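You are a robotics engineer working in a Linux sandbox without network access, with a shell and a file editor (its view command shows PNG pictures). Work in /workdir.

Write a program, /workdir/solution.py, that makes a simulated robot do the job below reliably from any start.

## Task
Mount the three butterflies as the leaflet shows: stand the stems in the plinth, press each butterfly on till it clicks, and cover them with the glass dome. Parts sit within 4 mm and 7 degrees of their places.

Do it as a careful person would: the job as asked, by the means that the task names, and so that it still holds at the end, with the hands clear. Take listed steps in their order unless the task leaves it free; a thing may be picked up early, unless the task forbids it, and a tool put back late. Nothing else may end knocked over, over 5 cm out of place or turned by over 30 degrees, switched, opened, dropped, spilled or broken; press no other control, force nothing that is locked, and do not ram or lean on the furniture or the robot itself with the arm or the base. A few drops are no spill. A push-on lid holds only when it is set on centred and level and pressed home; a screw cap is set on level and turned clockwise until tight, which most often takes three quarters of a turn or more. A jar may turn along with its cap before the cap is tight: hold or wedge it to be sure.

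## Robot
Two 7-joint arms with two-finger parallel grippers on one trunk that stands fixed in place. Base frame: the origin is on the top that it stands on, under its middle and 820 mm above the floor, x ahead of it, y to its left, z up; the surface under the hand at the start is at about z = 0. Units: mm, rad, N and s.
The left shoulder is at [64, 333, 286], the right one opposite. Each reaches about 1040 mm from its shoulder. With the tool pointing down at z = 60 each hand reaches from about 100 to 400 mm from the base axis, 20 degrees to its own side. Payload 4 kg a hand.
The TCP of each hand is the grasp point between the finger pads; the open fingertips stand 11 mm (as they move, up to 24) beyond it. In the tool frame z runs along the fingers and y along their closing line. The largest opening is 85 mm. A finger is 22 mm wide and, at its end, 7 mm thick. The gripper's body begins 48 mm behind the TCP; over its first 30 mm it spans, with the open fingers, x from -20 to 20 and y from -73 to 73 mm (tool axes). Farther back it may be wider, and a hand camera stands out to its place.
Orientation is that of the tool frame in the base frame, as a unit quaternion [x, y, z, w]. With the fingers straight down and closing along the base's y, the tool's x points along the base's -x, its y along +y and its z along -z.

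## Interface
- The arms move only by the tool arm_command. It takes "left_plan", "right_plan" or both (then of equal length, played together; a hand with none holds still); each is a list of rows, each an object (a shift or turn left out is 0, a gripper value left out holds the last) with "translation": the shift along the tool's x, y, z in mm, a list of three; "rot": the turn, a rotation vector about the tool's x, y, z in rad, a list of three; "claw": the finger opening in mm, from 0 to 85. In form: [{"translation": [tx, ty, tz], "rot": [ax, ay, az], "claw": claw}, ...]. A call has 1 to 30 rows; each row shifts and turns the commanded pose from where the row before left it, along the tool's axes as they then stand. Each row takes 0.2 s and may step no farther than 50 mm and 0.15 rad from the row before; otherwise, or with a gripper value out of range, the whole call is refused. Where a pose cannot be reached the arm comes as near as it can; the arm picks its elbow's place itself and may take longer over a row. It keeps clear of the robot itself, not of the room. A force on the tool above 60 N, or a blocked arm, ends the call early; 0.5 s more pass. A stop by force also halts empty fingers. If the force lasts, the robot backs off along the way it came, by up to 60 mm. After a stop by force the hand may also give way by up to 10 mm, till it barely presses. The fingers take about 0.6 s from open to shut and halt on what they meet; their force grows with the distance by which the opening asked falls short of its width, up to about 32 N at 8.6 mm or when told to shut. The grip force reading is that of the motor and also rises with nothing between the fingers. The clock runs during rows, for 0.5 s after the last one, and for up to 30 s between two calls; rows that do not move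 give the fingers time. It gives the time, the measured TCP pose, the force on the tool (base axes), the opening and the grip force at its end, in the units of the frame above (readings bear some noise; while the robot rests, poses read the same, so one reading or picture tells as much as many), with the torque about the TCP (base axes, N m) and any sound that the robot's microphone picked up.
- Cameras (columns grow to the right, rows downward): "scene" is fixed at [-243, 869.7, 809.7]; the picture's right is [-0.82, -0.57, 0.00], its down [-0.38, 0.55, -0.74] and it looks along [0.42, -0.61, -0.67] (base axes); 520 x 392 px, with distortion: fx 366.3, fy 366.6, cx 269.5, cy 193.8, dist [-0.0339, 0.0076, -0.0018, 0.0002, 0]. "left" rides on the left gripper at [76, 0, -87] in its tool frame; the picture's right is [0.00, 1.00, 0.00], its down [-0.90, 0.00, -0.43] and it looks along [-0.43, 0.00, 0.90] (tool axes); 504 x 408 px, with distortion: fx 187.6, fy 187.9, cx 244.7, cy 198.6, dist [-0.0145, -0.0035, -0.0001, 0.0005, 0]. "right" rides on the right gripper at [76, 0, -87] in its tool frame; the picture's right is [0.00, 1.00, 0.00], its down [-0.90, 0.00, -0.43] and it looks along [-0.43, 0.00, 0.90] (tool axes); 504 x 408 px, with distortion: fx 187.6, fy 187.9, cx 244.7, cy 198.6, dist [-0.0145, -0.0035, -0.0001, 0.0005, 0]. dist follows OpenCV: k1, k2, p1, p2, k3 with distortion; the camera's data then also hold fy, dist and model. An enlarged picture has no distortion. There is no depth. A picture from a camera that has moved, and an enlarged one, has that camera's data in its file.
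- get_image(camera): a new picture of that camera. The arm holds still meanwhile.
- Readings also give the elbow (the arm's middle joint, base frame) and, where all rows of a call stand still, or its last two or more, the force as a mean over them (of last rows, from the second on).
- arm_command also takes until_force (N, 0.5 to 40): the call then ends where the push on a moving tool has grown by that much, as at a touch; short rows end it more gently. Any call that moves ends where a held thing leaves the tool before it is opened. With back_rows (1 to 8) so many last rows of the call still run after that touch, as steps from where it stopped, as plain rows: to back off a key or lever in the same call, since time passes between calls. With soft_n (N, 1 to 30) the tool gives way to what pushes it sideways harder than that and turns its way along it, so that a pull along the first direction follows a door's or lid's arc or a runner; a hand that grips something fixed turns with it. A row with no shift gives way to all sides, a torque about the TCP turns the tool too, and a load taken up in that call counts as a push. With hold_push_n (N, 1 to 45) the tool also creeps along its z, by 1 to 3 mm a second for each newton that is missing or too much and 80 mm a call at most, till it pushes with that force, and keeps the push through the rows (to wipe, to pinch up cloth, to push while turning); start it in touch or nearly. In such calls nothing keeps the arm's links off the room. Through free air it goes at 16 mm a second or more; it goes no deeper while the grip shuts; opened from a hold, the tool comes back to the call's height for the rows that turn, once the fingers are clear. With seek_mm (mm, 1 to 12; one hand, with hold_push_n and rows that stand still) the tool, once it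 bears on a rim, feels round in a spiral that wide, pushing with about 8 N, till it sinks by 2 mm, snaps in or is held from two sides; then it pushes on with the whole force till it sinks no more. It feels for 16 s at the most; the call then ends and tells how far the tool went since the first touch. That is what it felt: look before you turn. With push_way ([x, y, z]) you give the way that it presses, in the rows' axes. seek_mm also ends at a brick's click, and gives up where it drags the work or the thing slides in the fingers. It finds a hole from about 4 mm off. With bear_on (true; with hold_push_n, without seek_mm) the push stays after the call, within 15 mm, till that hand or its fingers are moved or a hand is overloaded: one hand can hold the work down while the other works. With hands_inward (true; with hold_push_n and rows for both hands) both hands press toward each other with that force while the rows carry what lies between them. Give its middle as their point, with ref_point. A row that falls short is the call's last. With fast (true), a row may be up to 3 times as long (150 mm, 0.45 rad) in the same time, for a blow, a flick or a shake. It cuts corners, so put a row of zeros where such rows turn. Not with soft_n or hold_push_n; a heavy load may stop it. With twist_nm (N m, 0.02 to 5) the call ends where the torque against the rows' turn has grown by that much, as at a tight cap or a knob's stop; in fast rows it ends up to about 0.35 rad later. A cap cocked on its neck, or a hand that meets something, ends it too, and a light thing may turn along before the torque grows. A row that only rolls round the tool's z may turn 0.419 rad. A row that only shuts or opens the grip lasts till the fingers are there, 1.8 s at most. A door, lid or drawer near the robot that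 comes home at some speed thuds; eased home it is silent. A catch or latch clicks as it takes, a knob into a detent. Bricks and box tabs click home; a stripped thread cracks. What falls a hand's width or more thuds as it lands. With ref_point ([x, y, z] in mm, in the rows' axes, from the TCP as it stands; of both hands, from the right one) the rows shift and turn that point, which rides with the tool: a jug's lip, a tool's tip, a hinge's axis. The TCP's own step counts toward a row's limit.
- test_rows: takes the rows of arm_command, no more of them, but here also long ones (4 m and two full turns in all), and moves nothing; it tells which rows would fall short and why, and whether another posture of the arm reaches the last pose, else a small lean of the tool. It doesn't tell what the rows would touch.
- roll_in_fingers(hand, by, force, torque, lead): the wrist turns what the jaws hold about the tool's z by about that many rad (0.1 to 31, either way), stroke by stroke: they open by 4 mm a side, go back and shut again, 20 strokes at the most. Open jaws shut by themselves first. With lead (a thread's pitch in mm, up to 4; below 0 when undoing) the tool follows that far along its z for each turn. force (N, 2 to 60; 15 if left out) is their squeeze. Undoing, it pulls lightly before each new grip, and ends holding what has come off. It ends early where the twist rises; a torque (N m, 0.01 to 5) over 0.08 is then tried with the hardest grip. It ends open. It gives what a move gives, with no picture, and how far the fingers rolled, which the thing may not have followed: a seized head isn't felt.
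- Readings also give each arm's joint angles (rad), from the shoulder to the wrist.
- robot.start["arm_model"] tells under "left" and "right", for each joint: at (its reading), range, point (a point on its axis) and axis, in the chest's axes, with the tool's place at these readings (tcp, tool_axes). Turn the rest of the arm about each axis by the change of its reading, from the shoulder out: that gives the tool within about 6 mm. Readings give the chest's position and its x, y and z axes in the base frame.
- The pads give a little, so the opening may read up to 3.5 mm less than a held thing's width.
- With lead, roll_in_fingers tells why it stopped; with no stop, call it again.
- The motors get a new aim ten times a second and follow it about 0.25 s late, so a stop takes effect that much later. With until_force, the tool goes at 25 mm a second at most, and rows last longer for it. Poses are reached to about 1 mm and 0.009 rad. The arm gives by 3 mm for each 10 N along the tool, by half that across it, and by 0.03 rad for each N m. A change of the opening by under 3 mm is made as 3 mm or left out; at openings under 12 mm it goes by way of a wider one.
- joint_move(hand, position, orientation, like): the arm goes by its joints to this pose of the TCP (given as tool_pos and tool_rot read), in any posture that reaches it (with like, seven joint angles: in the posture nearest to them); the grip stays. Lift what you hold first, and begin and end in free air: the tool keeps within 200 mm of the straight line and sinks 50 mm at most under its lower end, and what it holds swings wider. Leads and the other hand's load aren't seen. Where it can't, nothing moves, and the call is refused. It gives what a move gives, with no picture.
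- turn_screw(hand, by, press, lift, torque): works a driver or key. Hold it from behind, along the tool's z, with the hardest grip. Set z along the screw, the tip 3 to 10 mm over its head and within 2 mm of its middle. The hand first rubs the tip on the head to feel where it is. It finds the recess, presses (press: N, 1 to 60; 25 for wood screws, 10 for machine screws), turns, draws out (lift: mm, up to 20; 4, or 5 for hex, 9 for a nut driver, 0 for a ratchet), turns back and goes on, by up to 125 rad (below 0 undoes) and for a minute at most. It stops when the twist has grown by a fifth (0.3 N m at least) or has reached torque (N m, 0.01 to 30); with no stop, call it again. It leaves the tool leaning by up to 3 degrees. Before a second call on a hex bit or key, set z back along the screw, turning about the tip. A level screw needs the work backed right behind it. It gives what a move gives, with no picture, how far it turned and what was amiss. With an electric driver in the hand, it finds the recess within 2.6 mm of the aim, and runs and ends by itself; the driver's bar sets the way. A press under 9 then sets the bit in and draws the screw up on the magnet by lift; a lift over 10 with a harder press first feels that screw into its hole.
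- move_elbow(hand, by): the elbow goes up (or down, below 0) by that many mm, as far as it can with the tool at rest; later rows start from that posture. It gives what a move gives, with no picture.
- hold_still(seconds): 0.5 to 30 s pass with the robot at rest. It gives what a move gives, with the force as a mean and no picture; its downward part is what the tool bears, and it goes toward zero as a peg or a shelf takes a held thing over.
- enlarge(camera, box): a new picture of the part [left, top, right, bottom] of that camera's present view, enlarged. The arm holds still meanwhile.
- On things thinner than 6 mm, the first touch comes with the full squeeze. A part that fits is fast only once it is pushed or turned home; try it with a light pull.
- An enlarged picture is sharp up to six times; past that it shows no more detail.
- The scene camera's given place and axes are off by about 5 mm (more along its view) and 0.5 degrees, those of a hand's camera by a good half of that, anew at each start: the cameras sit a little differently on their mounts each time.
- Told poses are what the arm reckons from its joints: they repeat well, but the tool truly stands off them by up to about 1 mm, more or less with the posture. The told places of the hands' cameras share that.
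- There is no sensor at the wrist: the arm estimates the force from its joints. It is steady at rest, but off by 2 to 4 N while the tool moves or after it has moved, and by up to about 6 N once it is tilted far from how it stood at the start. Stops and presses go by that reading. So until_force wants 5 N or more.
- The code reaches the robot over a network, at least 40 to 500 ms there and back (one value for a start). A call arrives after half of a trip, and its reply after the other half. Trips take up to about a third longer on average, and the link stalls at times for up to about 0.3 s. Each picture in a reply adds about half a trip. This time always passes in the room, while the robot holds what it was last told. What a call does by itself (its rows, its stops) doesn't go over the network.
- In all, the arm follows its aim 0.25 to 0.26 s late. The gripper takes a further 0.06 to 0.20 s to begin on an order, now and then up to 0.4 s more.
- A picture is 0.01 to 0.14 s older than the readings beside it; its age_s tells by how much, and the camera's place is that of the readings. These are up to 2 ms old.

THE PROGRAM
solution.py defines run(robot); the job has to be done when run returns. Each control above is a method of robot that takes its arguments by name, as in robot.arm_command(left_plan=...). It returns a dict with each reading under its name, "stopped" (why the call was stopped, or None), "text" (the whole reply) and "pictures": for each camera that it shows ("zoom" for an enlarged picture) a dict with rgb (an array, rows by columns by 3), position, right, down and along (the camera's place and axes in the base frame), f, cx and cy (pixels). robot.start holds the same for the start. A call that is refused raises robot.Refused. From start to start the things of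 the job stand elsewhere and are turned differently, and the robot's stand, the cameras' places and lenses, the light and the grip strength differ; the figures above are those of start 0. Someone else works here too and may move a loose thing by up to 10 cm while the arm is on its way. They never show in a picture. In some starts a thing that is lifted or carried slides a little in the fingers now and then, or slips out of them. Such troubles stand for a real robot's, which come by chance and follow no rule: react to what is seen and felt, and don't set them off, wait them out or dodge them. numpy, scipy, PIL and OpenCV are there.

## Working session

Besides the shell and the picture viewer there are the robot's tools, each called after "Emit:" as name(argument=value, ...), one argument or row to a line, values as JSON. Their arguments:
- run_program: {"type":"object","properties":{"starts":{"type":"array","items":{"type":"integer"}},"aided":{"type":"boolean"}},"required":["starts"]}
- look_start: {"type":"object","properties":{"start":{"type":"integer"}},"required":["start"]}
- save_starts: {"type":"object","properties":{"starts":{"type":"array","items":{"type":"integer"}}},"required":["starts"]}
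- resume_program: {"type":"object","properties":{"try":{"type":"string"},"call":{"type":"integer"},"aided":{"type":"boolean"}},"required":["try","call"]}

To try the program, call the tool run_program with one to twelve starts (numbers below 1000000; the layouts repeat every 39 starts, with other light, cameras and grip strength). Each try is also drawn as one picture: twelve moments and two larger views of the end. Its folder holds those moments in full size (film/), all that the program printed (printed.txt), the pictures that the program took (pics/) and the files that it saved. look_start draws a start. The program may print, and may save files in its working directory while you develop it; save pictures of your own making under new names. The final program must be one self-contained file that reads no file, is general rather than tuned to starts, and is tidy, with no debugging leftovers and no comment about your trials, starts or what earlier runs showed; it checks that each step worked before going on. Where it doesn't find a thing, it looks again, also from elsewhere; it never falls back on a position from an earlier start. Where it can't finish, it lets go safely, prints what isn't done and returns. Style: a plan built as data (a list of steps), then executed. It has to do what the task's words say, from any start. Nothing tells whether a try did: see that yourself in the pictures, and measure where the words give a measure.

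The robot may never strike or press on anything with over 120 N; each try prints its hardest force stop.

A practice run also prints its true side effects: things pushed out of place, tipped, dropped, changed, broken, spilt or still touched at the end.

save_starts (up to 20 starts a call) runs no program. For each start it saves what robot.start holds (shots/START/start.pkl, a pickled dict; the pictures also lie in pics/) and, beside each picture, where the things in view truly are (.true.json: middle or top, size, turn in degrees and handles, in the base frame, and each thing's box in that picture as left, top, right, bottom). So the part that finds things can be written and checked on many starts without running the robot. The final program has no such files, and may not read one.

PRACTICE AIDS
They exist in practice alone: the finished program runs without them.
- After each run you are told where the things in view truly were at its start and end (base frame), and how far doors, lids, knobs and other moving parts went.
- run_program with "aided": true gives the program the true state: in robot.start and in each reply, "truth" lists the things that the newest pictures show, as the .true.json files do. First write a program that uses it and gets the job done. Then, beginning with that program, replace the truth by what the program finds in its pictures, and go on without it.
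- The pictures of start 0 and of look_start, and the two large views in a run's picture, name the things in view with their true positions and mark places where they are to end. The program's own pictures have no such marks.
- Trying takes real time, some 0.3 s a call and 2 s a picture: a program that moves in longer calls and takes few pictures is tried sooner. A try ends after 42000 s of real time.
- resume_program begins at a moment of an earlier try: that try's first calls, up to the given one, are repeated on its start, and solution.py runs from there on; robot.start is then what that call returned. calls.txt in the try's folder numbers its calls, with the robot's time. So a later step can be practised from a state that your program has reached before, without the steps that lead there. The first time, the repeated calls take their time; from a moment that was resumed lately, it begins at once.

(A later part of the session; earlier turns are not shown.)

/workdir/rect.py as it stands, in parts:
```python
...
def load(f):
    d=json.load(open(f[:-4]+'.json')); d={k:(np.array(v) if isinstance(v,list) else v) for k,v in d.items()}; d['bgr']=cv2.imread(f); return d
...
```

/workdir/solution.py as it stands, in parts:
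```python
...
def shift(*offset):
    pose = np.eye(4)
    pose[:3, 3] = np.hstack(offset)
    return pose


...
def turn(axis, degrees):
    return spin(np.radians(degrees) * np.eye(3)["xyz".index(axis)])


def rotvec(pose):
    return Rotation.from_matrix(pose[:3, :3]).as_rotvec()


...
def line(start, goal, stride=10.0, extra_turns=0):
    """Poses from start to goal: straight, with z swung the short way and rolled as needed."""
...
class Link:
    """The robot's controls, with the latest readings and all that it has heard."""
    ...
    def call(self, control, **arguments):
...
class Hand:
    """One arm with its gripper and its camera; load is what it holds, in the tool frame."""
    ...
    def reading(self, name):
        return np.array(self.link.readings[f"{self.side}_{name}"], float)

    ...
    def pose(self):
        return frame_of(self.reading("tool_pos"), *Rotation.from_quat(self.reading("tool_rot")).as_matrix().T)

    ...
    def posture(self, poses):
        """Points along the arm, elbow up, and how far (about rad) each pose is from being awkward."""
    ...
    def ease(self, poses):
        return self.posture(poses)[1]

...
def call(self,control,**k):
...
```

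```bash
cd /workdir && ls runs | tail -14; grep -v '^$' runs/019*40*/printed.txt | sed -n 195,262p | cut -c1-200
```

```text
018_start16
018_start31
018_start32
018_start5
019_start40
019_start41
019_start43
019_start45
019_start46
019_start47
019_start48
019_start49
019_start50
019_start54
  #186 r rows 1  [264.6, -336.7, 89.3] F[0.3, 0.7, 2.8] gap 4.8 q7 -1.011  
  #187 r rows 1  [264.7, -336.8, 89.3] F[0.3, -0.7, -1.1] gap 16.0 q7 -1.011  
  #188 r rows 6  [264.8, -362.8, 131.7] F[0.4, 1.2, 0.8] gap 16.0 q7 -0.949  
F137 register plinth [ 275.3 -306.2    8. ] tilt 0.0 yaw 0.3 q 0.76 sh [0.77 0.75] seen [0.7  0.66] pics [84, 85] moved 0.2 err [ 0.3 -0.2 -0. ] tilt 0
F138 review yellow butterfly [ 265.  -325.    48.8] tilt 0.3 yaw 0.2 q 0.75 sh [0.74 0.76] seen [1. 1.] pics [84, 85] moved 0.5 err [-0.   0.1 -0.2] tilt 0
F139 review short stem [ 265.  -325.    14.1] tilt 0.2 yaw 0.3 q 0.76 sh [0.77 0.76] seen [0.47 0.47] pics [84, 85] moved 0.6 err [-0.1 -0.  -0.4] tilt 0
F140 review medium stem [ 264.5 -287.7   13.9] tilt 0.1 yaw 0.3 q 0.67 sh [0.72 0.61] seen [0.83 0.59] pics [84, 85] moved 0.5 err [ 0.4 -0.7 -0.6] tilt 0
F141 review long stem [ 296.  -306.4   14.2] tilt 0.2 yaw 0.3 q 0.79 sh [0.74 0.86] seen [0.74 0.6 ] pics [84, 85] moved 0.5 err [ 0.8 -0.3 -0.3] tilt 0
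  #191 l rows 30  [289.4, 151.4, 310.0] F[1.6, -2.4, 0.4] gap 84.8 q7 -0.314  
  #192 l rows 3  [295.9, 180.5, 319.6] F[1.1, -2.1, -1.9] gap 84.8 q7 -0.539  
  #193 r rows 1  [264.7, -362.5, 131.5] F[0.6, 1.2, 0.9] gap 16.0 q7 -0.949  
F142 glance plinth [ 275.5 -305.9    8.3] tilt 0.1 yaw -1.8 q 0.83 sh [0.83] seen [0.64] pics [86] moved 0.5 err [0.5 0.1 0.3] tilt 0
  #195 r rows 3  [298.1, -446.9, 104.2] F[0.6, -0.2, -0.2] gap 16.0 q7 -1.052  
F143 take orange butterfly [ 297.3 -420.4   15.9] tilt 0.1 yaw 0.2 q 0.80 sh [0.  0.8] seen [0. 1.] pics [87, 88] moved 0.6 err [ 0.3  0.6 -0.1] tilt 0
  #198 r rows 2  [296.6, -440.2, 89.8] F[0.2, 0.5, 0.0] gap 16.0 q7 -1.054  
  #199 r rows 9 {'until_force': 10} [298.0, -429.4, 56.5] F[0.9, 0.4, 0.7] gap 16.0 q7 -1.126  
  #200 r rows 1  [298.0, -429.1, 57.2] F[0.9, 0.5, 0.9] gap 16.0 q7 -1.126  
  #201 r rows 1  [297.4, -428.4, 57.2] F[1.1, -0.1, 0.5] gap 4.8 q7 -1.122  
  #202 r rows 4  [297.5, -428.6, 80.9] F[0.7, 1.2, -0.4] gap 4.8 q7 -1.103  
F144 glance plinth [ 275.2 -305.5    7.6] tilt 0.6 yaw 0.3 q 0.55 sh [0.76] seen [0.18] pics [89] moved 1.0 err [ 0.3  0.6 -0.4] tilt 0
F145 glance dome [290.8 -67.8   7.1] tilt 0.3 yaw -0.1 q 0.81 sh [0.81] seen [1.] pics [90] moved 1.0 err [ 0.7 -1.2 -1.4] tilt 0
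  #205 r rows 4  [297.7, -448.9, 177.1] F[0.5, 0.5, -0.2] gap 4.8 q7 -0.951  
  #206 r rows 30  [276.8, -340.7, 154.8] F[0.2, 1.0, 1.1] gap 4.8 q7 -3.039  
  #207 r rows 17  [265.3, -285.7, 143.5] F[1.8, 1.8, 1.3] gap 4.8 q7 -3.06  
  #208 r rows 4  [262.3, -287.0, 144.4] F[1.1, 1.9, 0.3] gap 4.8 q7 -3.067  
  #209 r rows 3  [262.3, -287.1, 144.4] F[1.0, 2.1, 0.5] gap 4.8 q7 -3.067  
  #210 r rows 3  [262.3, -287.1, 144.4] F[1.1, 2.1, 0.5] gap 4.8 q7 -3.067  
  #211 r rows 3  [262.3, -287.1, 144.4] F[1.1, 2.2, 0.5] gap 4.8 q7 -3.067  
  #212 r rows 3  [262.3, -287.1, 144.4] F[0.8, 2.1, 0.4] gap 4.8 q7 -3.067  
F146 glance plinth [ 275.  -306.4    8.1] tilt 0.1 yaw 0.1 q 0.89 sh [0.89] seen [0.64] pics [91] moved 0.3 err [-0.  -0.4  0.1] tilt 0
F147 glance dome [291.3 -67.4   8.1] tilt 0.2 yaw 0.2 q 0.70 sh [0.7] seen [0.71] pics [92] moved 1.0 err [ 1.1 -0.1 -0.4] tilt 0
  #215 l rows 3  [326.1, 115.9, 340.2] F[-2.1, -0.2, 0.4] gap 84.8 q7 -0.709  
  #216 l rows 10  [405.7, -182.0, 184.1] F[2.0, 0.1, 1.6] gap 84.8 q7 -0.506  
  #217 l rows 2  [388.0, -189.6, 127.3] F[0.1, -1.9, 0.5] gap 84.8 q7 -0.513  
F148 glance plinth [ 275.  -306.4    8.1] tilt 0.1 yaw 0.4 q 0.89 sh [0.89] seen [0.64] pics [94] moved 0.4 err [-0.  -0.4  0.1] tilt 0
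F149 glance dome [290.3 -67.8   7.9] tilt 0.3 yaw -0.0 q 0.87 sh [0.87] seen [0.49] pics [95] moved 0.2 err [ 0.2 -0.4 -0.6] tilt 0
  #221 l rows 23  [376.5, -202.2, 159.3] F[0.4, -0.9, -0.8] gap 84.8 q7 -2.114  
F150 register plinth [ 275.3 -306.7    7.9] tilt 0.0 yaw 0.4 q 0.76 sh [0.75 0.7  0.84] seen [0.7  0.75 0.65] pics [93, 96, 97] moved 0.4 err [ 0.3 -0.7 -0.1] tilt 0
F151 gauge medium stem [ 264.3 -288.    14.1] tilt 0.2 yaw 0.4 q 0.77 sh [0.72 0.81 0.77] seen [0.81 0.8  0.89] pics [93, 96, 97] moved 0.7 err [ 0.3 -0.9 -0.4] tilt 0
F152 gauge orange butterfly [ 262.2 -294.5  103.1] tilt 1.1 yaw -175.7 q 0.81 sh [0.88 0.78 0.79] seen [0.48 0.41 0.71] pics [93, 96, 97] moved 0.3 err [ 0.5 -0.8  0.1] tilt 1
  #224 r rows 3  [262.3, -287.1, 144.4] F[0.8, 2.0, 0.3] gap 4.8 q7 -3.067  
  #225 r rows 3  [262.3, -287.1, 144.4] F[0.8, 2.0, 0.5] gap 4.8 q7 -3.067  
  #226 r rows 3  [262.3, -287.1, 144.4] F[0.8, 2.1, 0.5] gap 4.8 q7 -3.067  
  #227 r rows 3  [262.3, -287.1, 144.4] F[0.9, 2.0, 0.4] gap 4.8 q7 -3.067  
  #228 r rows 3  [262.3, -287.1, 144.4] F[0.8, 2.0, 0.6] gap 4.8 q7 -3.067  
F153 glance plinth [ 275.4 -307.     7.6] tilt 0.2 yaw -0.0 q 0.77 sh [0.77] seen [0.67] pics [99] moved 0.4 err [ 0.4 -1.  -0.4] tilt 0
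F154 glance dome [290.3 -67.5   7.8] tilt 0.1 yaw 0.0 q 0.00 sh [0.] seen [0.] pics [100] moved 0.0 err [ 0.3 -0.4 -0.7] tilt 0
  #232 l rows 23  [386.9, -189.3, 127.3] F[2.2, 0.0, 1.4] gap 84.8 q7 -0.499  
F155 register plinth [ 275.3 -306.8    7.9] tilt 0.0 yaw 0.4 q 0.76 sh [0.7  0.74 0.84] seen [0.76 0.71 0.66] pics [98, 101, 102] moved 0.1 err [ 0.3 -0.8 -0.1] tilt 0
F156 gauge medium stem [ 264.4 -288.1   14.1] tilt 0.2 yaw 0.4 q 0.77 sh [0.83 0.72 0.77] seen [0.8  0.81 0.89] pics [98, 101, 102] moved 0.8 err [ 0.3 -1.  -0.4] tilt 0
F157 gauge orange butterfly [ 262.3 -294.6  103.1] tilt 1.1 yaw -175.7 q 0.82 sh [0.78 0.87 0.8 ] seen [0.41 0.48 0.7 ] pics [98, 101, 102] moved 0.1 err [ 0.5 -1.   0.1] tilt 1
  #235 r rows 3  [262.3, -287.1, 144.4] F[0.7, 2.0, 0.4] gap 4.8 q7 -3.067  
  #236 r rows 3  [262.3, -287.1, 144.4] F[0.8, 2.0, 0.6] gap 4.8 q7 -3.067  
  #237 r rows 3  [262.3, -287.1, 144.4] F[0.7, 2.1, 0.5] gap 4.8 q7 -3.067  
  #238 r rows 3  [262.3, -287.1, 144.4] F[0.7, 2.1, 0.5] gap 4.8 q7 -3.067  
  #239 r rows 3  [262.3, -287.1, 144.4] F[0.8, 2.1, 0.5] gap 4.8 q7 -3.067  
F158 glance plinth [ 275.  -306.5    8.1] tilt 0.1 yaw 0.0 q 0.86 sh [0.86] seen [0.66] pics [104] moved 0.5 err [ 0.  -0.5  0.1] tilt 0
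F159 glance dome [290.4 -67.9   7.9] tilt 0.3 yaw -0.1 q 0.85 sh [0.85] seen [0.49] pics [105] moved 0.3 err [ 0.2 -0.4 -0.6] tilt 0
  #243 l rows 23  [377.2, -201.2, 158.1] F[-1.0, 0.1, 1.1] gap 84.8 q7 -2.115  
F160 register plinth [ 275.1 -306.9    7.9] tilt 0.0 yaw 0.2 q 0.75 sh [0.74 0.68 0.84] seen [0.71 0.77 0.66] pics [103, 106, 107] moved 0.2 err [ 0.1 -0.9 -0.1] tilt 0
F161 gauge medium stem [ 264.2 -288.2   14.1] tilt 0.3 yaw 0.2 q 0.78 sh [0.74 0.82 0.79] seen [0.81 0.8  0.89] pics [103, 106, 107] moved 0.8 err [ 0.1 -1.  -0.4] tilt 0
F162 gauge orange butterfly [ 262.  -294.7  103.1] tilt 1.0 yaw -175.6 q 0.82 sh [0.88 0.77 0.81] seen [0.48 0.42 0.7 ] pics [103, 106, 107] moved 0.2 err [ 0.3 -1.   0.1] tilt 1
  #246 r rows 3  [262.3, -287.1, 144.4] F[0.9, 1.9, 0.6] gap 4.8 q7 -3.067  
  #247 r rows 3  [262.3, -287.1, 144.4] F[1.0, 2.0, 0.4] gap 4.8 q7 -3.067  
  #248 r rows 3  [262.3, -287.1, 144.4] F[0.7, 1.7, 0.6] gap 4.8 q7 -3.067  
  #249 r rows 3  [262.3, -287.1, 144.4] F[0.8, 2.1, 0.5] gap 4.8 q7 -3.067  
  #250 r rows 3  [262.3, -287.1, 144.4] F[0.7, 1.8, 0.6] gap 4.8 q7 -3.067  
  #251 r rows 15 {'until_force': 7} [262.3, -287.1, 144.4] F[0.9, 1.8, 0.6] gap 4.8 q7 -3.067  
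```

```bash
cd /workdir && ls runs/019_start40; sed -n 203,210p runs/019_start40/calls.txt | cut -c1-600; python3 -c "
import pickle
s=pickle.load(open('shots/0/start.pkl','rb'))
import pprint; pprint.pprint(s['arm_model']['right']); print(s.keys())"
```

```text
calls.txt
film
film.png
log.pkl
mov.pkl
pics
printed.txt
solution.py
203 349.9 s enlarge
204 350.0 s enlarge
205 351.5 s arm_command
206 359.9 s arm_command
207 363.9 s arm_command
208 365.2 s arm_command
209 366.4 s arm_command
210 367.6 s arm_command
{'at': [0.73915, 0.39933, 1.46712, 1.87344, -0.4187, 1.25297, -2.28237],
 'axis': [[0.0, 0.0, 1.0],
          [-0.6737, 0.739, 0.0],
          [-0.2873, -0.2619, -0.9213],
          [0.6076, 0.6938, -0.3867],
          [-0.6212, 0.7184, 0.313],
          [0.7563, 0.6542, -0.0006],
          [0.0007, 0.0, 1.0]],
 'point': [[60.0, -330.0, -128.3],
           [63.6, -334.0, 0.0],
           [128.4, -283.6, 193.9],
           [192.7, -224.1, 385.2],
           [326.0, -369.4, 317.5],
           [392.0, -445.4, 284.4],
           [392.0, -445.3, 116.9]],
 'range': [[-3.05433, 3.05433],
           [-2.19911, 2.19911],
           [-3.05433, 3.05433],
           [0.03491, 2.53073],
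           [-3.05433, 3.05433],
           [-2.04204, 2.04204],
           [-3.05433, 3.05433]],
 'slides': [False, False, False, False, False, False, False],
 'tcp': [391.9, -445.3, -25.1],
 'tool_axes': [[-1.0, -0.0016, 0.0007],
               [-0.0016, 1.0, 0.0],
               [-0.0007, 0.0, -1.0]]}
dict_keys(['stopped', 'text', 't', 'left_tool_pos', 'left_tool_rot', 'left_wrist_force', 'left_wrist_torque', 'left_finger_gap', 'left_grasp_force', 'left_joint angles', 'left_elbow', 'right_tool_pos', 'right_tool_rot', 'right_wrist_force', 'right_wrist_torque', 'right_finger_gap', 'right_grasp_force', 'right_joint angles', 'right_elbow', 'chest position', 'chest axes', 'pictures', 'arm_model'])
```

```bash
cd /workdir && grep -v '^$' runs/019*40*/printed.txt | sed -n 262,470p | sed 's/stopped in row \([0-9]*\) ([a-z]* hand): the force on the tool changed by as much as was asked.*/TOUCH \1/' | grep -v glance | cut -c1-170 | awk 'NR<20 || NR>75'
```

```text
  #251 r rows 15 {'until_force': 7} [262.3, -287.1, 144.4] F[0.9, 1.8, 0.6] gap 4.8 q7 -3.067  
  #252 r rows 15 {'until_force': 11} [262.3, -287.1, 144.4] F[0.8, 2.1, 0.5] gap 4.8 q7 -3.067  
  #253 r rows 2  [262.1, -287.1, 154.4] F[0.8, 1.2, 0.8] gap 4.8 q7 -3.061  
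  #254 r rows 3  [262.1, -287.3, 152.8] F[0.7, 0.5, 1.7] gap 4.8 q7 -3.065  
  #255 r rows 3  [262.0, -287.3, 152.6] F[0.3, 0.6, 1.3] gap 4.8 q7 -3.065  
  #256 r rows 3  [262.0, -287.2, 152.6] F[0.5, 0.6, 1.3] gap 4.8 q7 -3.065  
  #257 r rows 3  [262.0, -287.2, 152.6] F[0.3, 0.5, 1.5] gap 4.8 q7 -3.065  
  #258 r rows 3  [262.0, -287.2, 152.6] F[0.3, 0.5, 1.5] gap 4.8 q7 -3.065  
  #261 l rows 11  [353.1, -216.1, 177.0] F[0.3, -1.7, 0.8] gap 84.8 q7 -1.347  
  #265 l rows 11  [376.5, -201.5, 163.2] F[1.4, -2.1, -0.7] gap 84.8 q7 -2.126  
F167 register plinth [ 275.2 -306.6    7.8] tilt 0.0 yaw 0.3 q 0.74 sh [0.72 0.69 0.83] seen [0.7  0.71 0.63] pics [110, 113, 114] moved 0.3 err [ 0.2 -0.6 -0.2] tilt 0
F168 gauge medium stem [ 264.1 -288.    14. ] tilt 0.3 yaw 0.3 q 0.77 sh [0.77 0.78 0.77] seen [0.8  0.8  0.89] pics [110, 113, 114] moved 0.7 err [ 0.2 -0.8 -0.5] tilt 0
F169 gauge orange butterfly [ 261.9 -294.5  111.4] tilt 0.9 yaw -176.7 q 0.77 sh [0.71 0.79 0.79] seen [0.5  0.42 0.7 ] pics [110, 113, 114] moved 0.6 err [ 0.2 -0.5  0.4
  #268 r rows 2  [262.0, -287.2, 152.6] F[0.4, 0.5, 1.3] gap 4.8 q7 -3.065  
  #269 r rows 2  [262.0, -287.2, 152.6] F[0.5, 0.5, 1.3] gap 4.8 q7 -3.065  
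  #270 r rows 2  [262.0, -287.2, 152.6] F[0.5, 0.4, 1.4] gap 4.8 q7 -3.065  
  #271 r rows 2  [262.0, -287.2, 152.6] F[0.3, 0.6, 1.4] gap 4.8 q7 -3.065  
  #272 r rows 2  [262.0, -287.2, 152.6] F[0.3, 0.4, 1.3] gap 4.8 q7 -3.065  
  #276 l rows 30  [394.6, -162.3, 174.0] F[-0.2, -1.9, 2.9] gap 84.8 q7 0.209  
  #348 r rows 22 {'until_force': 7} [262.0, -287.1, 158.7] F[0.5, 0.0, 1.9] gap 4.8 q7 -3.068  
  #349 r rows 22 {'until_force': 11} [262.0, -287.1, 158.7] F[0.4, -0.2, 1.9] gap 4.8 q7 -3.068  
  #350 r rows 2  [261.5, -287.1, 168.4] F[1.8, 0.2, 2.1] gap 4.8 q7 -3.067  
  #351 r rows 3  [261.2, -286.9, 163.9] F[1.5, 0.6, 2.8] gap 4.8 q7 -3.061  
  #352 r rows 3  [261.3, -286.9, 164.2] F[1.5, 0.5, 2.7] gap 4.8 q7 -3.061  
  #353 r rows 3  [261.3, -286.9, 164.1] F[1.6, 0.8, 2.8] gap 4.8 q7 -3.061  
  #354 r rows 3  [261.3, -286.9, 164.1] F[1.5, 0.5, 2.8] gap 4.8 q7 -3.061  
  #355 r rows 3  [261.3, -286.9, 164.1] F[1.5, 0.5, 2.8] gap 4.8 q7 -3.061  
  #358 l rows 13  [363.7, -207.0, 145.0] F[0.9, 0.0, 0.6] gap 84.8 q7 -1.536  
  #362 l rows 13  [376.8, -201.7, 170.0] F[0.7, -2.9, -0.6] gap 84.8 q7 -2.138  
F207 register plinth [ 275.2 -306.6    7.8] tilt 0.0 yaw 0.4 q 0.74 sh [0.7  0.69 0.85] seen [0.68 0.68 0.62] pics [150, 153, 154] moved 0.4 err [ 0.2 -0.6 -0.2] tilt 0
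F208 gauge medium stem [ 264.1 -288.    14. ] tilt 0.3 yaw 0.4 q 0.75 sh [0.74 0.77 0.75] seen [0.8  0.8  0.89] pics [150, 153, 154] moved 0.7 err [ 0.2 -0.8 -0.5] tilt 0
F209 gauge orange butterfly [ 261.7 -294.4  123.1] tilt 0.4 yaw -177.9 q 0.75 sh [0.7  0.74 0.78] seen [0.31 0.41 0.7 ] pics [150, 153, 154] moved 0.3 err [-0.2 -0.5  0.1
  #365 r rows 3  [261.2, -287.0, 163.2] F[1.4, 1.0, 2.5] gap 4.8 q7 -3.061  
  #366 r rows 3  [261.2, -287.0, 163.3] F[1.5, 1.1, 2.6] gap 4.8 q7 -3.061  
  #367 r rows 3  [261.2, -286.9, 163.3] F[1.4, 1.0, 2.5] gap 4.8 q7 -3.061  
  #368 r rows 3  [261.2, -287.0, 163.3] F[1.4, 1.1, 2.5] gap 4.8 q7 -3.061  
  #369 r rows 3  [261.2, -287.0, 163.3] F[1.4, 1.1, 2.6] gap 4.8 q7 -3.061  
  #372 l rows 13  [362.8, -207.4, 144.9] F[2.1, -2.5, 0.3] gap 84.8 q7 -1.539  
  #376 l rows 13  [377.7, -200.3, 168.3] F[0.7, -2.6, 1.3] gap 84.8 q7 -2.131  
F214 register plinth [ 275.3 -306.7    7.8] tilt 0.0 yaw 0.3 q 0.75 sh [0.7  0.7  0.85] seen [0.69 0.69 0.62] pics [157, 160, 161] moved 0.2 err [ 0.3 -0.7 -0.2] tilt 0
F215 gauge medium stem [ 264.3 -288.1   14. ] tilt 0.3 yaw 0.3 q 0.76 sh [0.75 0.79 0.75] seen [0.8  0.8  0.89] pics [157, 160, 161] moved 0.7 err [ 0.3 -0.9 -0.5] tilt 0
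F216 gauge orange butterfly [ 261.6 -294.4  122.1] tilt 0.6 yaw -177.9 q 0.77 sh [0.72 0.74 0.81] seen [0.32 0.43 0.7 ] pics [157, 160, 161] moved 0.4 err [ 0.7 -0.2  0.1
  #379 r rows 3  [261.2, -286.9, 163.3] F[1.6, 1.2, 2.4] gap 4.8 q7 -3.061  
  #380 r rows 3  [261.2, -286.9, 163.3] F[1.5, 1.1, 2.4] gap 4.8 q7 -3.061  
  #381 r rows 3  [261.2, -286.9, 163.3] F[1.6, 1.1, 2.6] gap 4.8 q7 -3.061  
  #382 r rows 3  [261.2, -286.9, 163.3] F[1.7, 1.1, 2.5] gap 4.8 q7 -3.061  
  #383 r rows 3  [261.2, -287.0, 163.3] F[1.7, 1.2, 2.4] gap 4.8 q7 -3.061  
  #386 l rows 13  [362.9, -207.1, 144.1] F[2.6, -1.4, 0.0] gap 84.8 q7 -1.545  
  #390 l rows 13  [377.0, -201.5, 169.1] F[2.5, -1.1, -2.1] gap 84.8 q7 -2.133  
F221 register plinth [ 275.3 -306.7    7.8] tilt 0.0 yaw 0.3 q 0.74 sh [0.7  0.68 0.86] seen [0.69 0.69 0.62] pics [164, 167, 168] moved 0.1 err [ 0.3 -0.7 -0.2] tilt 0
F222 gauge medium stem [ 264.3 -288.1   14. ] tilt 0.3 yaw 0.3 q 0.77 sh [0.74 0.79 0.77] seen [0.8  0.8  0.89] pics [164, 167, 168] moved 0.7 err [ 0.3 -1.  -0.5] tilt 0
F223 gauge orange butterfly [ 261.6 -294.5  122.1] tilt 0.4 yaw -178.0 q 0.77 sh [0.72 0.75 0.81] seen [0.31 0.43 0.7 ] pics [164, 167, 168] moved 0.1 err [-0.3 -0.3  0.1
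  #393 r rows 4  [261.2, -286.9, 163.3] F[1.7, 1.2, 2.7] gap 4.8 q7 -3.061  
  #394 r rows 4  [261.2, -286.9, 163.3] F[1.7, 1.0, 2.8] gap 4.8 q7 -3.061  
  #395 r rows 4  [261.2, -286.9, 163.3] F[1.6, 1.1, 2.7] gap 4.8 q7 -3.061  
  #396 r rows 4  [261.2, -286.9, 163.3] F[1.6, 1.1, 2.8] gap 4.8 q7 -3.061  
  #397 r rows 4  [261.2, -286.9, 163.3] F[1.6, 1.1, 2.6] gap 4.8 q7 -3.061  
  #398 r rows 24 {'until_force': 7} [261.2, -286.9, 163.3] F[1.5, 1.2, 2.6] gap 4.8 q7 -3.061  
  #399 r rows 24 {'until_force': 11} [261.2, -286.9, 163.3] F[1.6, 1.0, 2.7] gap 4.8 q7 -3.061  
  #400 r rows 2  [261.3, -287.1, 173.7] F[0.5, 1.2, 1.9] gap 4.8 q7 -3.058  
Setback: the orange butterfly does not slide into place
  #401 l rows 9  [376.7, -201.7, 251.5] F[-1.2, -1.1, -1.9] gap 84.8 q7 -2.276  
  #402 l rows 5  [421.2, -123.6, 358.8] F[0.1, -2.9, -1.3] gap 84.8 q7 -2.323  
  #403 l rows 22  [295.3, 179.9, 319.7] F[2.7, -2.9, 1.7] gap 84.8 q7 -0.543  
  #404 r rows 9  [261.1, -287.1, 189.7] F[0.8, 2.3, -0.2] gap 4.8 q7 -3.056  
  #405 r rows 24  [265.5, -422.7, 248.2] F[0.3, -0.3, 1.7] gap 4.8 q7 -3.061  
  #406 l rows 27  [312.0, -38.8, 311.9] F[-1.7, -0.9, -0.1] gap 84.8 q7 1.899  
  #407 r rows 14  [264.8, -423.1, 248.2] F[0.1, 0.7, 2.0] gap 4.8 q7 -3.065  
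F224 find board [ 275.2 -250.     0.3] tilt 0.0 yaw 0.0 q 0.96 sh [0.94 0.98] seen [0.98 0.46] pics [171, 172] moved 0.5 err [  0.2   0.  -12.7] tilt 0
F225 find_plinth plinth [ 275.2 -306.3    7.9] tilt 0.0 yaw 0.3 q 0.83 sh [0.81 0.85] seen [0.63 0.61] pics [173, 174] moved 0.4 err [ 0.2 -0.3 -0.1] tilt 0
F232 find_plinth plinth [ 275.2 -306.3    7.9] tilt 0.0 yaw 0.5 q 0.77 sh [0.75 0.79] seen [0.63 0.69] pics [173, 174] moved 0.1 err [ 0.2 -0.3 -0.1] tilt 0
F233 find_plinth plinth [ 275.2 -306.3    7.9] tilt 0.0 yaw 0.3 q 0.83 sh [0.82 0.85] seen [0.63 0.62] pics [173, 174] moved 0.1 err [ 0.2 -0.3 -0.1] tilt 0
F234 find_plinth plinth [ 275.2 -306.3    7.9] tilt 0.0 yaw 0.2 q 0.78 sh [0.75 0.82] seen [0.63 0.62] pics [173, 174] moved 0.1 err [ 0.2 -0.3 -0.1] tilt 0
F241 register plinth [ 275.2 -306.4    7.8] tilt 0.0 yaw 0.3 q 0.83 sh [0.82 0.84] seen [0.63 0.62] pics [175, 176] moved 0.1 err [ 0.2 -0.4 -0.2] tilt 0
F242 review yellow butterfly [ 264.7 -325.1   49. ] tilt 0.2 yaw 0.5 q 0.73 sh [0.77 0.69] seen [0.96 1.  ] pics [175, 176] moved 0.4 err [-0.2 -0.1  0. ] tilt 0
F243 review short stem [ 264.5 -324.4   13.7] tilt 1.7 yaw 0.2 q 0.65 sh [0.72 0.61] seen [0.31 0.55] pics [175, 176] moved 0.4 err [-0.2 -0.  -0.8] tilt 0
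F244 review medium stem [ 264.3 -287.7   14. ] tilt 0.2 yaw 0.3 q 0.80 sh [0.78 0.83] seen [0.86 1.  ] pics [175, 176] moved 0.7 err [ 0.2 -0.6 -0.5] tilt 0
F245 review long stem [ 295.8 -306.5   14.1] tilt 0.3 yaw 0.3 q 0.76 sh [0.76 0.77] seen [0.88 1.  ] pics [175, 176] moved 0.5 err [ 0.7 -0.3 -0.4] tilt 0
F246 find dome [290.2 -67.4   7.1] tilt 0.0 yaw 0.0 q 0.75 sh [0.75 0.  ] seen [1. 0.] pics [177, 178] moved 0.7 err [ 0.3 -0.4 -1.4] tilt 0
F247 find blue butterfly [ 187.5 -376.5   13.9] tilt 87.5 yaw -51.8 q 0.77 sh [0.77 0.78] seen [0.99 1.  ] pics [183, 184] moved 0.4 err [ 0.4  0.4 -0.2] tilt 87
  #424 l rows 27  [294.0, 179.0, 319.7] F[0.4, 1.2, 1.6] gap 84.8 q7 -0.543  
  #427 r rows 10  [264.1, -376.1, 214.6] F[1.3, 0.5, 1.9] gap 4.8 q7 -3.053  
  #428 r rows 16  [264.1, -376.3, 214.7] F[1.1, 0.4, 1.9] gap 4.8 q7 -3.053  
  #429 r rows 16  [264.1, -376.3, 214.7] F[1.1, 0.3, 1.9] gap 4.8 q7 -3.053  
  #430 r rows 16  [264.1, -376.3, 214.7] F[1.2, 0.3, 1.9] gap 4.8 q7 -3.053  
  #431 r rows 16  [264.1, -376.3, 214.7] F[1.1, 0.3, 2.0] gap 4.8 q7 -3.053  
  #432 r rows 16  [264.1, -376.3, 214.7] F[1.2, 0.4, 2.0] gap 4.8 q7 -3.053  
Setback: the left hand finds no place to watch from
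  #433 l rows 1  [294.0, 179.2, 319.8] F[0.4, 1.2, 1.8] gap 84.8 q7 -0.543  
  #434 r rows 5  [263.9, -376.2, 226.2] F[-0.1, 0.4, 1.8] gap 4.8 q7 -3.054  
  #435 r rows 17  [264.6, -418.7, 244.5] F[0.3, 0.4, 0.8] gap 4.8 q7 -3.053  
  #436 l rows 27  [309.6, -40.3, 314.5] F[0.7, 0.7, 2.0] gap 84.8 q7 1.894  
  #437 r rows 14  [264.0, -419.0, 245.2] F[0.6, -0.6, 1.2] gap 4.8 q7 -3.058  
F250 find board [ 275.1 -250.     0.4] tilt 0.0 yaw 0.1 q 0.96 sh [0.95 0.98] seen [0.98 0.48] pics [189, 190] moved 0.2 err [  0.1  -0.  -12.6] tilt 0
F251 find_plinth plinth [ 275.2 -306.4    8. ] tilt 0.0 yaw 0.3 q 0.83 sh [0.82 0.84] seen [0.62 0.63] pics [191, 192] moved 0.0 err [ 0.2 -0.4 -0. ] tilt 0
F258 find_plinth plinth [ 275.2 -306.4    8. ] tilt 0.0 yaw 0.5 q 0.77 sh [0.75 0.78] seen [0.64 0.71] pics [191, 192] moved 0.0 err [ 0.2 -0.4 -0. ] tilt 0
F259 find_plinth plinth [ 275.2 -306.4    8. ] tilt 0.0 yaw 0.3 q 0.83 sh [0.82 0.84] seen [0.62 0.63] pics [191, 192] moved 0.0 err [ 0.2 -0.4 -0. ] tilt 0
F260 find_plinth plinth [ 275.1 -306.4    8. ] tilt 0.0 yaw 0.0 q 0.78 sh [0.75 0.8 ] seen [0.64 0.65] pics [191, 192] moved 0.0 err [ 0.1 -0.4 -0. ] tilt 0
F267 register plinth [ 275.2 -306.4    8. ] tilt 0.0 yaw 0.2 q 0.83 sh [0.83 0.84] seen [0.62 0.63] pics [193, 194] moved 0.0 err [ 0.2 -0.4 -0. ] tilt 0
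F268 review yellow butterfly [ 264.7 -325.1   49.2] tilt 0.2 yaw 0.5 q 0.73 sh [0.77 0.7 ] seen [0.96 1.  ] pics [193, 194] moved 0.0 err [-0.2 -0.1  0.2] tilt 0
F269 review short stem [ 264.6 -324.5   14.1] tilt 1.6 yaw 0.2 q 0.62 sh [0.68 0.58] seen [0.32 0.54] pics [193, 194] moved 0.5 err [-0.2 -0.1 -0.4] tilt 0
F270 review medium stem [ 264.3 -287.8   14.1] tilt 0.2 yaw 0.2 q 0.80 sh [0.8  0.79] seen [0.86 1.  ] pics [193, 194] moved 0.7 err [ 0.2 -0.6 -0.4] tilt 0
F271 review long stem [ 295.8 -306.5   14.3] tilt 0.2 yaw 0.2 q 0.76 sh [0.76 0.76] seen [0.88 1.  ] pics [193, 194] moved 0.5 err [ 0.7 -0.3 -0.2] tilt 0
F272 find dome [290.1 -67.4   7. ] tilt 0.1 yaw 0.0 q 0.75 sh [0.75 0.  ] seen [1. 0.] pics [195, 196] moved 0.2 err [ 0.2 -0.3 -1.5] tilt 0
F273 find blue butterfly [ 187.5 -376.7   14. ] tilt 87.5 yaw -51.8 q 0.78 sh [0.78 0.78] seen [0.99 1.  ] pics [201, 202] moved 0.2 err [ 0.3  0.2 -0. ] tilt 87
  #454 l rows 27  [295.9, 180.3, 319.9] F[0.6, -0.3, 1.3] gap 84.8 q7 -0.529  
  #457 r rows 10  [264.6, -376.7, 213.6] F[-0.4, 0.5, 1.5] gap 4.8 q7 -3.061  
  #458 r rows 17  [264.6, -377.0, 213.8] F[-0.5, 0.6, 1.6] gap 4.8 q7 -3.061  
  #459 r rows 17  [264.6, -377.0, 213.8] F[-0.4, 0.5, 1.5] gap 4.8 q7 -3.061  
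  #460 r rows 17  [264.6, -377.0, 213.8] F[-0.4, 0.5, 1.7] gap 4.8 q7 -3.061  
  #461 r rows 17  [264.6, -377.0, 213.8] F[-0.3, 0.5, 1.6] gap 4.8 q7 -3.061  
  #462 r rows 17  [264.6, -377.0, 213.8] F[-0.4, 0.6, 1.5] gap 4.8 q7 -3.061  
Setback: the left hand finds no place to watch from
  #463 l rows 1  [295.9, 180.2, 319.9] F[0.5, -0.1, 1.4] gap 84.8 q7 -0.527  
  #464 r rows 5  [264.2, -377.2, 223.1] F[0.4, 1.5, 0.3] gap 4.8 q7 -3.063  
```

```bash
cd /workdir && cat dev_steps.py | head -40; cat > dev_x.py <<'EOF'


def run(robot):
    np.set_printoptions(precision=2,suppress=True,linewidth=200)
    pics={s:robot.get_image(camera=s)['pictures'][s] for s in ('left','right')}
    link=Link(robot); link.readings['pictures']=pics
    h=Hand(link,'right')
    def st(tag):
        sp,e=h.posture(h.pose[None])
        print(tag,h.pose[:3,3],'z',h.pose[:3,2],'x',h.pose[:3,0],'q',h.reading('joint angles'),'elbow',h.reading('elbow'),'model',sp[0,0],'ease',e)
    st('start')
    start=h.pose
    goal=shift(265,-281,143.5)@np.eye(4); goal[:3,:3]=(turn('z',180)@start)[:3,:3]
    for k in (0,1,-1):
        P=line(start,goal,25,k); print(k,len(P),h.ease(P).min(), rotvec(inv(P[0])@P[1]))
        poses=[h.pose,*line(start,goal,100,k)]
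        rows=[{"translation": s[:3, 3].tolist(), "rot": rotvec(s).tolist()} for s in [inv(a)@b for a,b in zip(poses,poses[1:])]][:30]
        r=robot.test_rows(right_plan=rows); print({a:b for a,b in r.items() if a!='pictures'})
    r=link.call('move_elbow',hand='right',by=100); st('up'); print(r['text'][:300])
    r=link.call('move_elbow',hand='right',by=100); st('up'); print(r['text'][:300])
    for k in (0,1,-1):
        poses=[h.pose,*line(start,goal,100,k)]
        rows=[{"translation": s[:3, 3].tolist(), "rot": rotvec(s).tolist()} for s in [inv(a)@b for a,b in zip(poses,poses[1:])]][:30]
        r=robot.test_rows(right_plan=rows); print({a:b for a,b in r.items() if a!='pictures'})
EOF
cp solution.py sol_dev_backup.py; cat src/[1-8]*.py dev_x.py > solution.py
```

```text
def run(robot):
    import pickle
    link=Link(robot); H={s:Hand(link,s) for s in SHOULDERS}; log=[]
    L,R=H['left'],H['right']
    R.move(shift(324,-550,313)@hanging(270))
    L.move(shift(290,-250,260)@hanging(200))
    P0=L.pose; c=np.zeros(3)
    def step(d,n=1):
        nonlocal c
        L.command([{'translation':(P0[:3,:3].T@np.array(d)/n).tolist()}]*n); c=c+d
        print(np.round(c,2),(L.pose[:3,3]-P0[:3,3]-c).round(2),rotvec(inv(P0)@L.pose).round(4),L.reading('joint angles'))
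    for i in range(10): step([.25,0,0])
    for i in range(8): step([-.25,0,0])
    for i in range(8): step([0,.25,0])
    for i in range(14): step([0,0,-.5])
    for i in range(3): step([0,0,0])
    for i in range(3):
        step([0,0,6],6); step([0,0,-6],6)
```

Emit:
resume_program(
  try="019_start40",
  call=205,
)

```text
start 40: the program ran to its end; ended at 355 s after 10 calls; force stops 0; side effects: dome fly orange is still touched; picture: runs/020_start40/film.png
truly, at the start (base frame, mm): long brass stem middle [315.0, -203.0, 65.0], turned -90.0 degrees; medium brass stem middle [239.0, -203.0, 50.0], turned -90.0 degrees; short brass stem middle [347.0, -207.0, 31.0], turned -157.0 degrees; glass dome middle [290.0, -67.0, 98.0], turned 92.0 degrees; blue enamel butterfly middle [201.0, -394.0, 15.0], turned 38.0 degrees; orange enamel butterfly middle [297.0, -421.0, 38.0], turned -90.0 degrees; yellow enamel butterfly middle [255.0, -421.0, 38.0], turned -90.0 degrees; wax warmer plug middle [618.0, 50.0, 260.0], turned -90.0 degrees; perfume bottle middle [543.0, -467.0, 517.0], turned -98.0 degrees; perfume bottle middle [539.0, -533.0, 515.0], turned -92.0 degrees; nail lamp plug middle [618.0, -150.0, 260.0], turned -90.0 degrees; perfume bottle middle [524.0, -603.0, 510.0], turned -91.0 degrees; battery charger plug middle [618.0, -505.0, 260.0], turned -90.0 degrees; ring box middle [550.0, -371.0, 497.0], turned -88.0 degrees; curling wand plug middle [618.0, -440.0, 260.0], turned -90.0 degrees; ring box lid middle [549.0, -371.0, 519.0], turned to -0.0 degrees (shut 0.0, open 115.0)
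truly, at the end (base frame, mm): long brass stem middle [295.0, -306.0, 67.0], turned -89.0 degrees; medium brass stem middle [264.0, -287.0, 52.0], turned -119.0 degrees; short brass stem middle [265.0, -325.0, 37.0], turned -85.0 degrees; glass dome middle [290.0, -67.0, 98.0], turned 92.0 degrees; blue enamel butterfly middle [201.0, -394.0, 15.0], turned 38.0 degrees; orange enamel butterfly middle [298.0, -442.0, 158.0], turned -90.0 degrees; yellow enamel butterfly middle [265.0, -325.0, 71.0], turned -90.0 degrees; curling wand switch middle [235.0, -530.0, 44.0], turned to -0.0 degrees (shut 0.0, open 50.0); rechargeable cell middle [340.0, -531.0, 8.0], turned -70.0 degrees; display plinth middle [275.0, -306.0, 21.0], turned -90.0 degrees; curling wand middle [240.0, -630.0, 18.0], turned -90.0 degrees; curling wand cord middle [500.0, -447.0, 49.0]; sprung minus contact middle [465.0, -540.0, 24.0], slid to -0.0 (shut 0.0, open 4.0); battery charger middle [478.0, -540.0, 14.0], turned -90.0 degrees; butterfly parts board middle [275.0, -250.0, 13.0], turned -90.0 degrees; lavender oil bottle pump middle [349.0, -715.0, 157.0], slid to -0.0 (shut 0.0, open 14.0)
truly, parts that move: ring box lid turns from 0 (shut) to 115 (open) degrees: -0 at the start, -0 to -0 on the way, -0 at the end; wax heat dial turns from 0 (shut) to 140 (open) degrees: 0 at the start, 0 to 0 on the way, 0 at the end; curling wand switch turns from 0 (shut) to 50 (open) degrees: -0 at the start, -0 to -0 on the way, -0 at the end; lavender oil bottle pump slides from 0 (shut) to 14 (open) mm: -0 at the start, -0 to -0 on the way, -0 at the end; nail lamp button slides from 0 (shut) to 3 (open) mm: -0 at the start, -0 to -0 on the way, -0 at the end; hair dryer switch turns from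 0 (shut) to 50 (open) degrees: -0 at the start, -0 to -0 on the way, -0 at the end; roller heater lid turns from 0 (shut) to 95 (open) degrees: -0 at the start, -0 to -0 on the way, -0 at the end; roller heater switch turns from 0 (shut) to 50 (open) degrees: -0 at the start, -0 to -0 on the way, -0 at the end
hand would fall short': 'row 12 (row 12: joint 6, 7 at its end (1 is at the shoulder); short by 5.0 mm and 0.087 rad; another posture of the arm reaches the last pose)'}
-1 122 -0.38039352585366526 [-0.    0.01 -0.08]
{'stopped': None, 'text': "right hand would fall short: row 22, 23, 24, 25, 26, 27, 28, 29, 30 (row 22: the arm would meet the robot's body; short by 2.0 mm and 0.14 rad; another posture of the arm reaches the last pose)", 'right hand would fall short': "row 22, 23, 24, 25, 26, 27, 28, 29, 30 (row 22: the arm would meet the robot's body; short by 2.0 mm and 0.14 rad; another posture of the arm reaches the last pose)"}
up [ 298.  -448.8  176.7] z [-0.    0.34 -0.94] x [ 0.   -0.94 -0.34] q [ 1.74 -0.32  2.42  2.13 -0.07  1.   -0.84] elbow [  98.1 -452.   687. ] model [ 138.92 -403.93  692.67] ease [0.74]
t: 353.1
left_tool_pos: [295.7, 180.1, 319.7]
left_tool_rot: [1.0, 0.0, 0.0, 0.0]
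left_wrist_force: [0.9, -2.0, -1.9]
left_wrist_torque: [0.22, -0.03, 0.09]
left_finger_gap: 84.8
left_grasp_force: 0.0
left_joint angles: [0.283, -0.056, -0.26, 1.871, -0.014, 1.325, -0.539]
left_elbow: [38.0, 342.1, 7
up [ 298.1 -448.9  176.8] z [-0.    0.34 -0.94] x [ 0.   -0.94 -0.34] q [ 2.01 -0.27  2.77  2.12 -0.18  1.02 -0.69] elbow [ 123.2 -421.9  691.9] model [ 138.94 -403.95  692.66] ease [0.74]
t: 354.7
left_tool_pos: [295.7, 180.2, 319.7]
left_tool_rot: [1.0, 0.0, 0.0, 0.0]
left_wrist_force: [1.1, -2.1, -1.9]
left_wrist_torque: [0.23, -0.01, 0.1]
left_finger_gap: 84.8
left_grasp_force: 0.0
left_joint angles: [0.283, -0.056, -0.26, 1.871, -0.014, 1.325, -0.539]
left_elbow: [38.0, 342.1, 70
{'stopped': None, 'text': 'every row is in reach', 'every row is in reach': ''}
{'stopped': None, 'text': 'right hand would fall short: row 12 (row 12: joint 6, 7 at its end (1 is at the shoulder); short by 5.0 mm and 0.087 rad; another posture of the arm reaches the last pose)', 'right hand would fall short': 'row 12 (row 12: joint 6, 7 at its end (1 is at the shoulder); short by 5.0 mm and 0.087 rad; another posture of the arm reaches the last pose)'}
{'stopped': None, 'text': "right hand would fall short: row 22, 23, 24, 25, 26, 27, 28, 29, 30 (row 22: the arm would meet the robot's body; short by 3.0 mm and 0.14 rad; another posture of the arm reaches the last pose)", 'right hand would fall short': "row 22, 23, 24, 25, 26, 27, 28, 29, 30 (row 22: the arm would meet the robot's body; short by 3.0 mm and 0.14 rad; another posture of the arm reaches the last pose)"}
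```

```bash
cd /workdir && grep -v '^$' runs/020_start40/printed.txt | head -8 | cut -c1-400
```

```text
start [ 297.8 -449.1  177.4] z [-0.    0.34 -0.94] x [ 0.   -0.94 -0.34] q [ 1.6  -0.36  2.23  2.13  0.01  0.99 -0.95] elbow [  80.  -475.   681.2] model [ 138.46 -403.66  692.81] ease [0.74]
0 47 0.14095902833457938 [-0.    0.01 -0.07]
{'stopped': None, 'text': 'every row is in reach', 'every row is in reach': ''}
1 47 -0.37339258859169755 [0.   0.01 0.07]
{'stopped': None, 'text': 'right hand would fall short: row 12 (row 12: joint 6, 7 at its end (1 is at the shoulder); short by 5.0 mm and 0.087 rad; another posture of the arm reaches the last pose)', 'right hand would fall short': 'row 12 (row 12: joint 6, 7 at its end (1 is at the shoulder); short by 5.0 mm and 0.087 rad; another posture of the arm reaches the last pose)'}
-1 122 -0.38039352585366526 [-0.    0.01 -0.08]
{'stopped': None, 'text': "right hand would fall short: row 22, 23, 24, 25, 26, 27, 28, 29, 30 (row 22: the arm would meet the robot's body; short by 2.0 mm and 0.14 rad; another posture of the arm reaches the last pose)", 'right hand would fall short': "row 22, 23, 24, 25, 26, 27, 28, 29, 30 (row 22: the arm would meet the robot's body; short by 2.0 mm and 0.14 rad; another posture of the arm rea
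up [ 298.  -448.8  176.7] z [-0.    0.34 -0.94] x [ 0.   -0.94 -0.34] q [ 1.74 -0.32  2.42  2.13 -0.07  1.   -0.84] elbow [  98.1 -452.   687. ] model [ 138.92 -403.93  692.67] ease [0.74]
```

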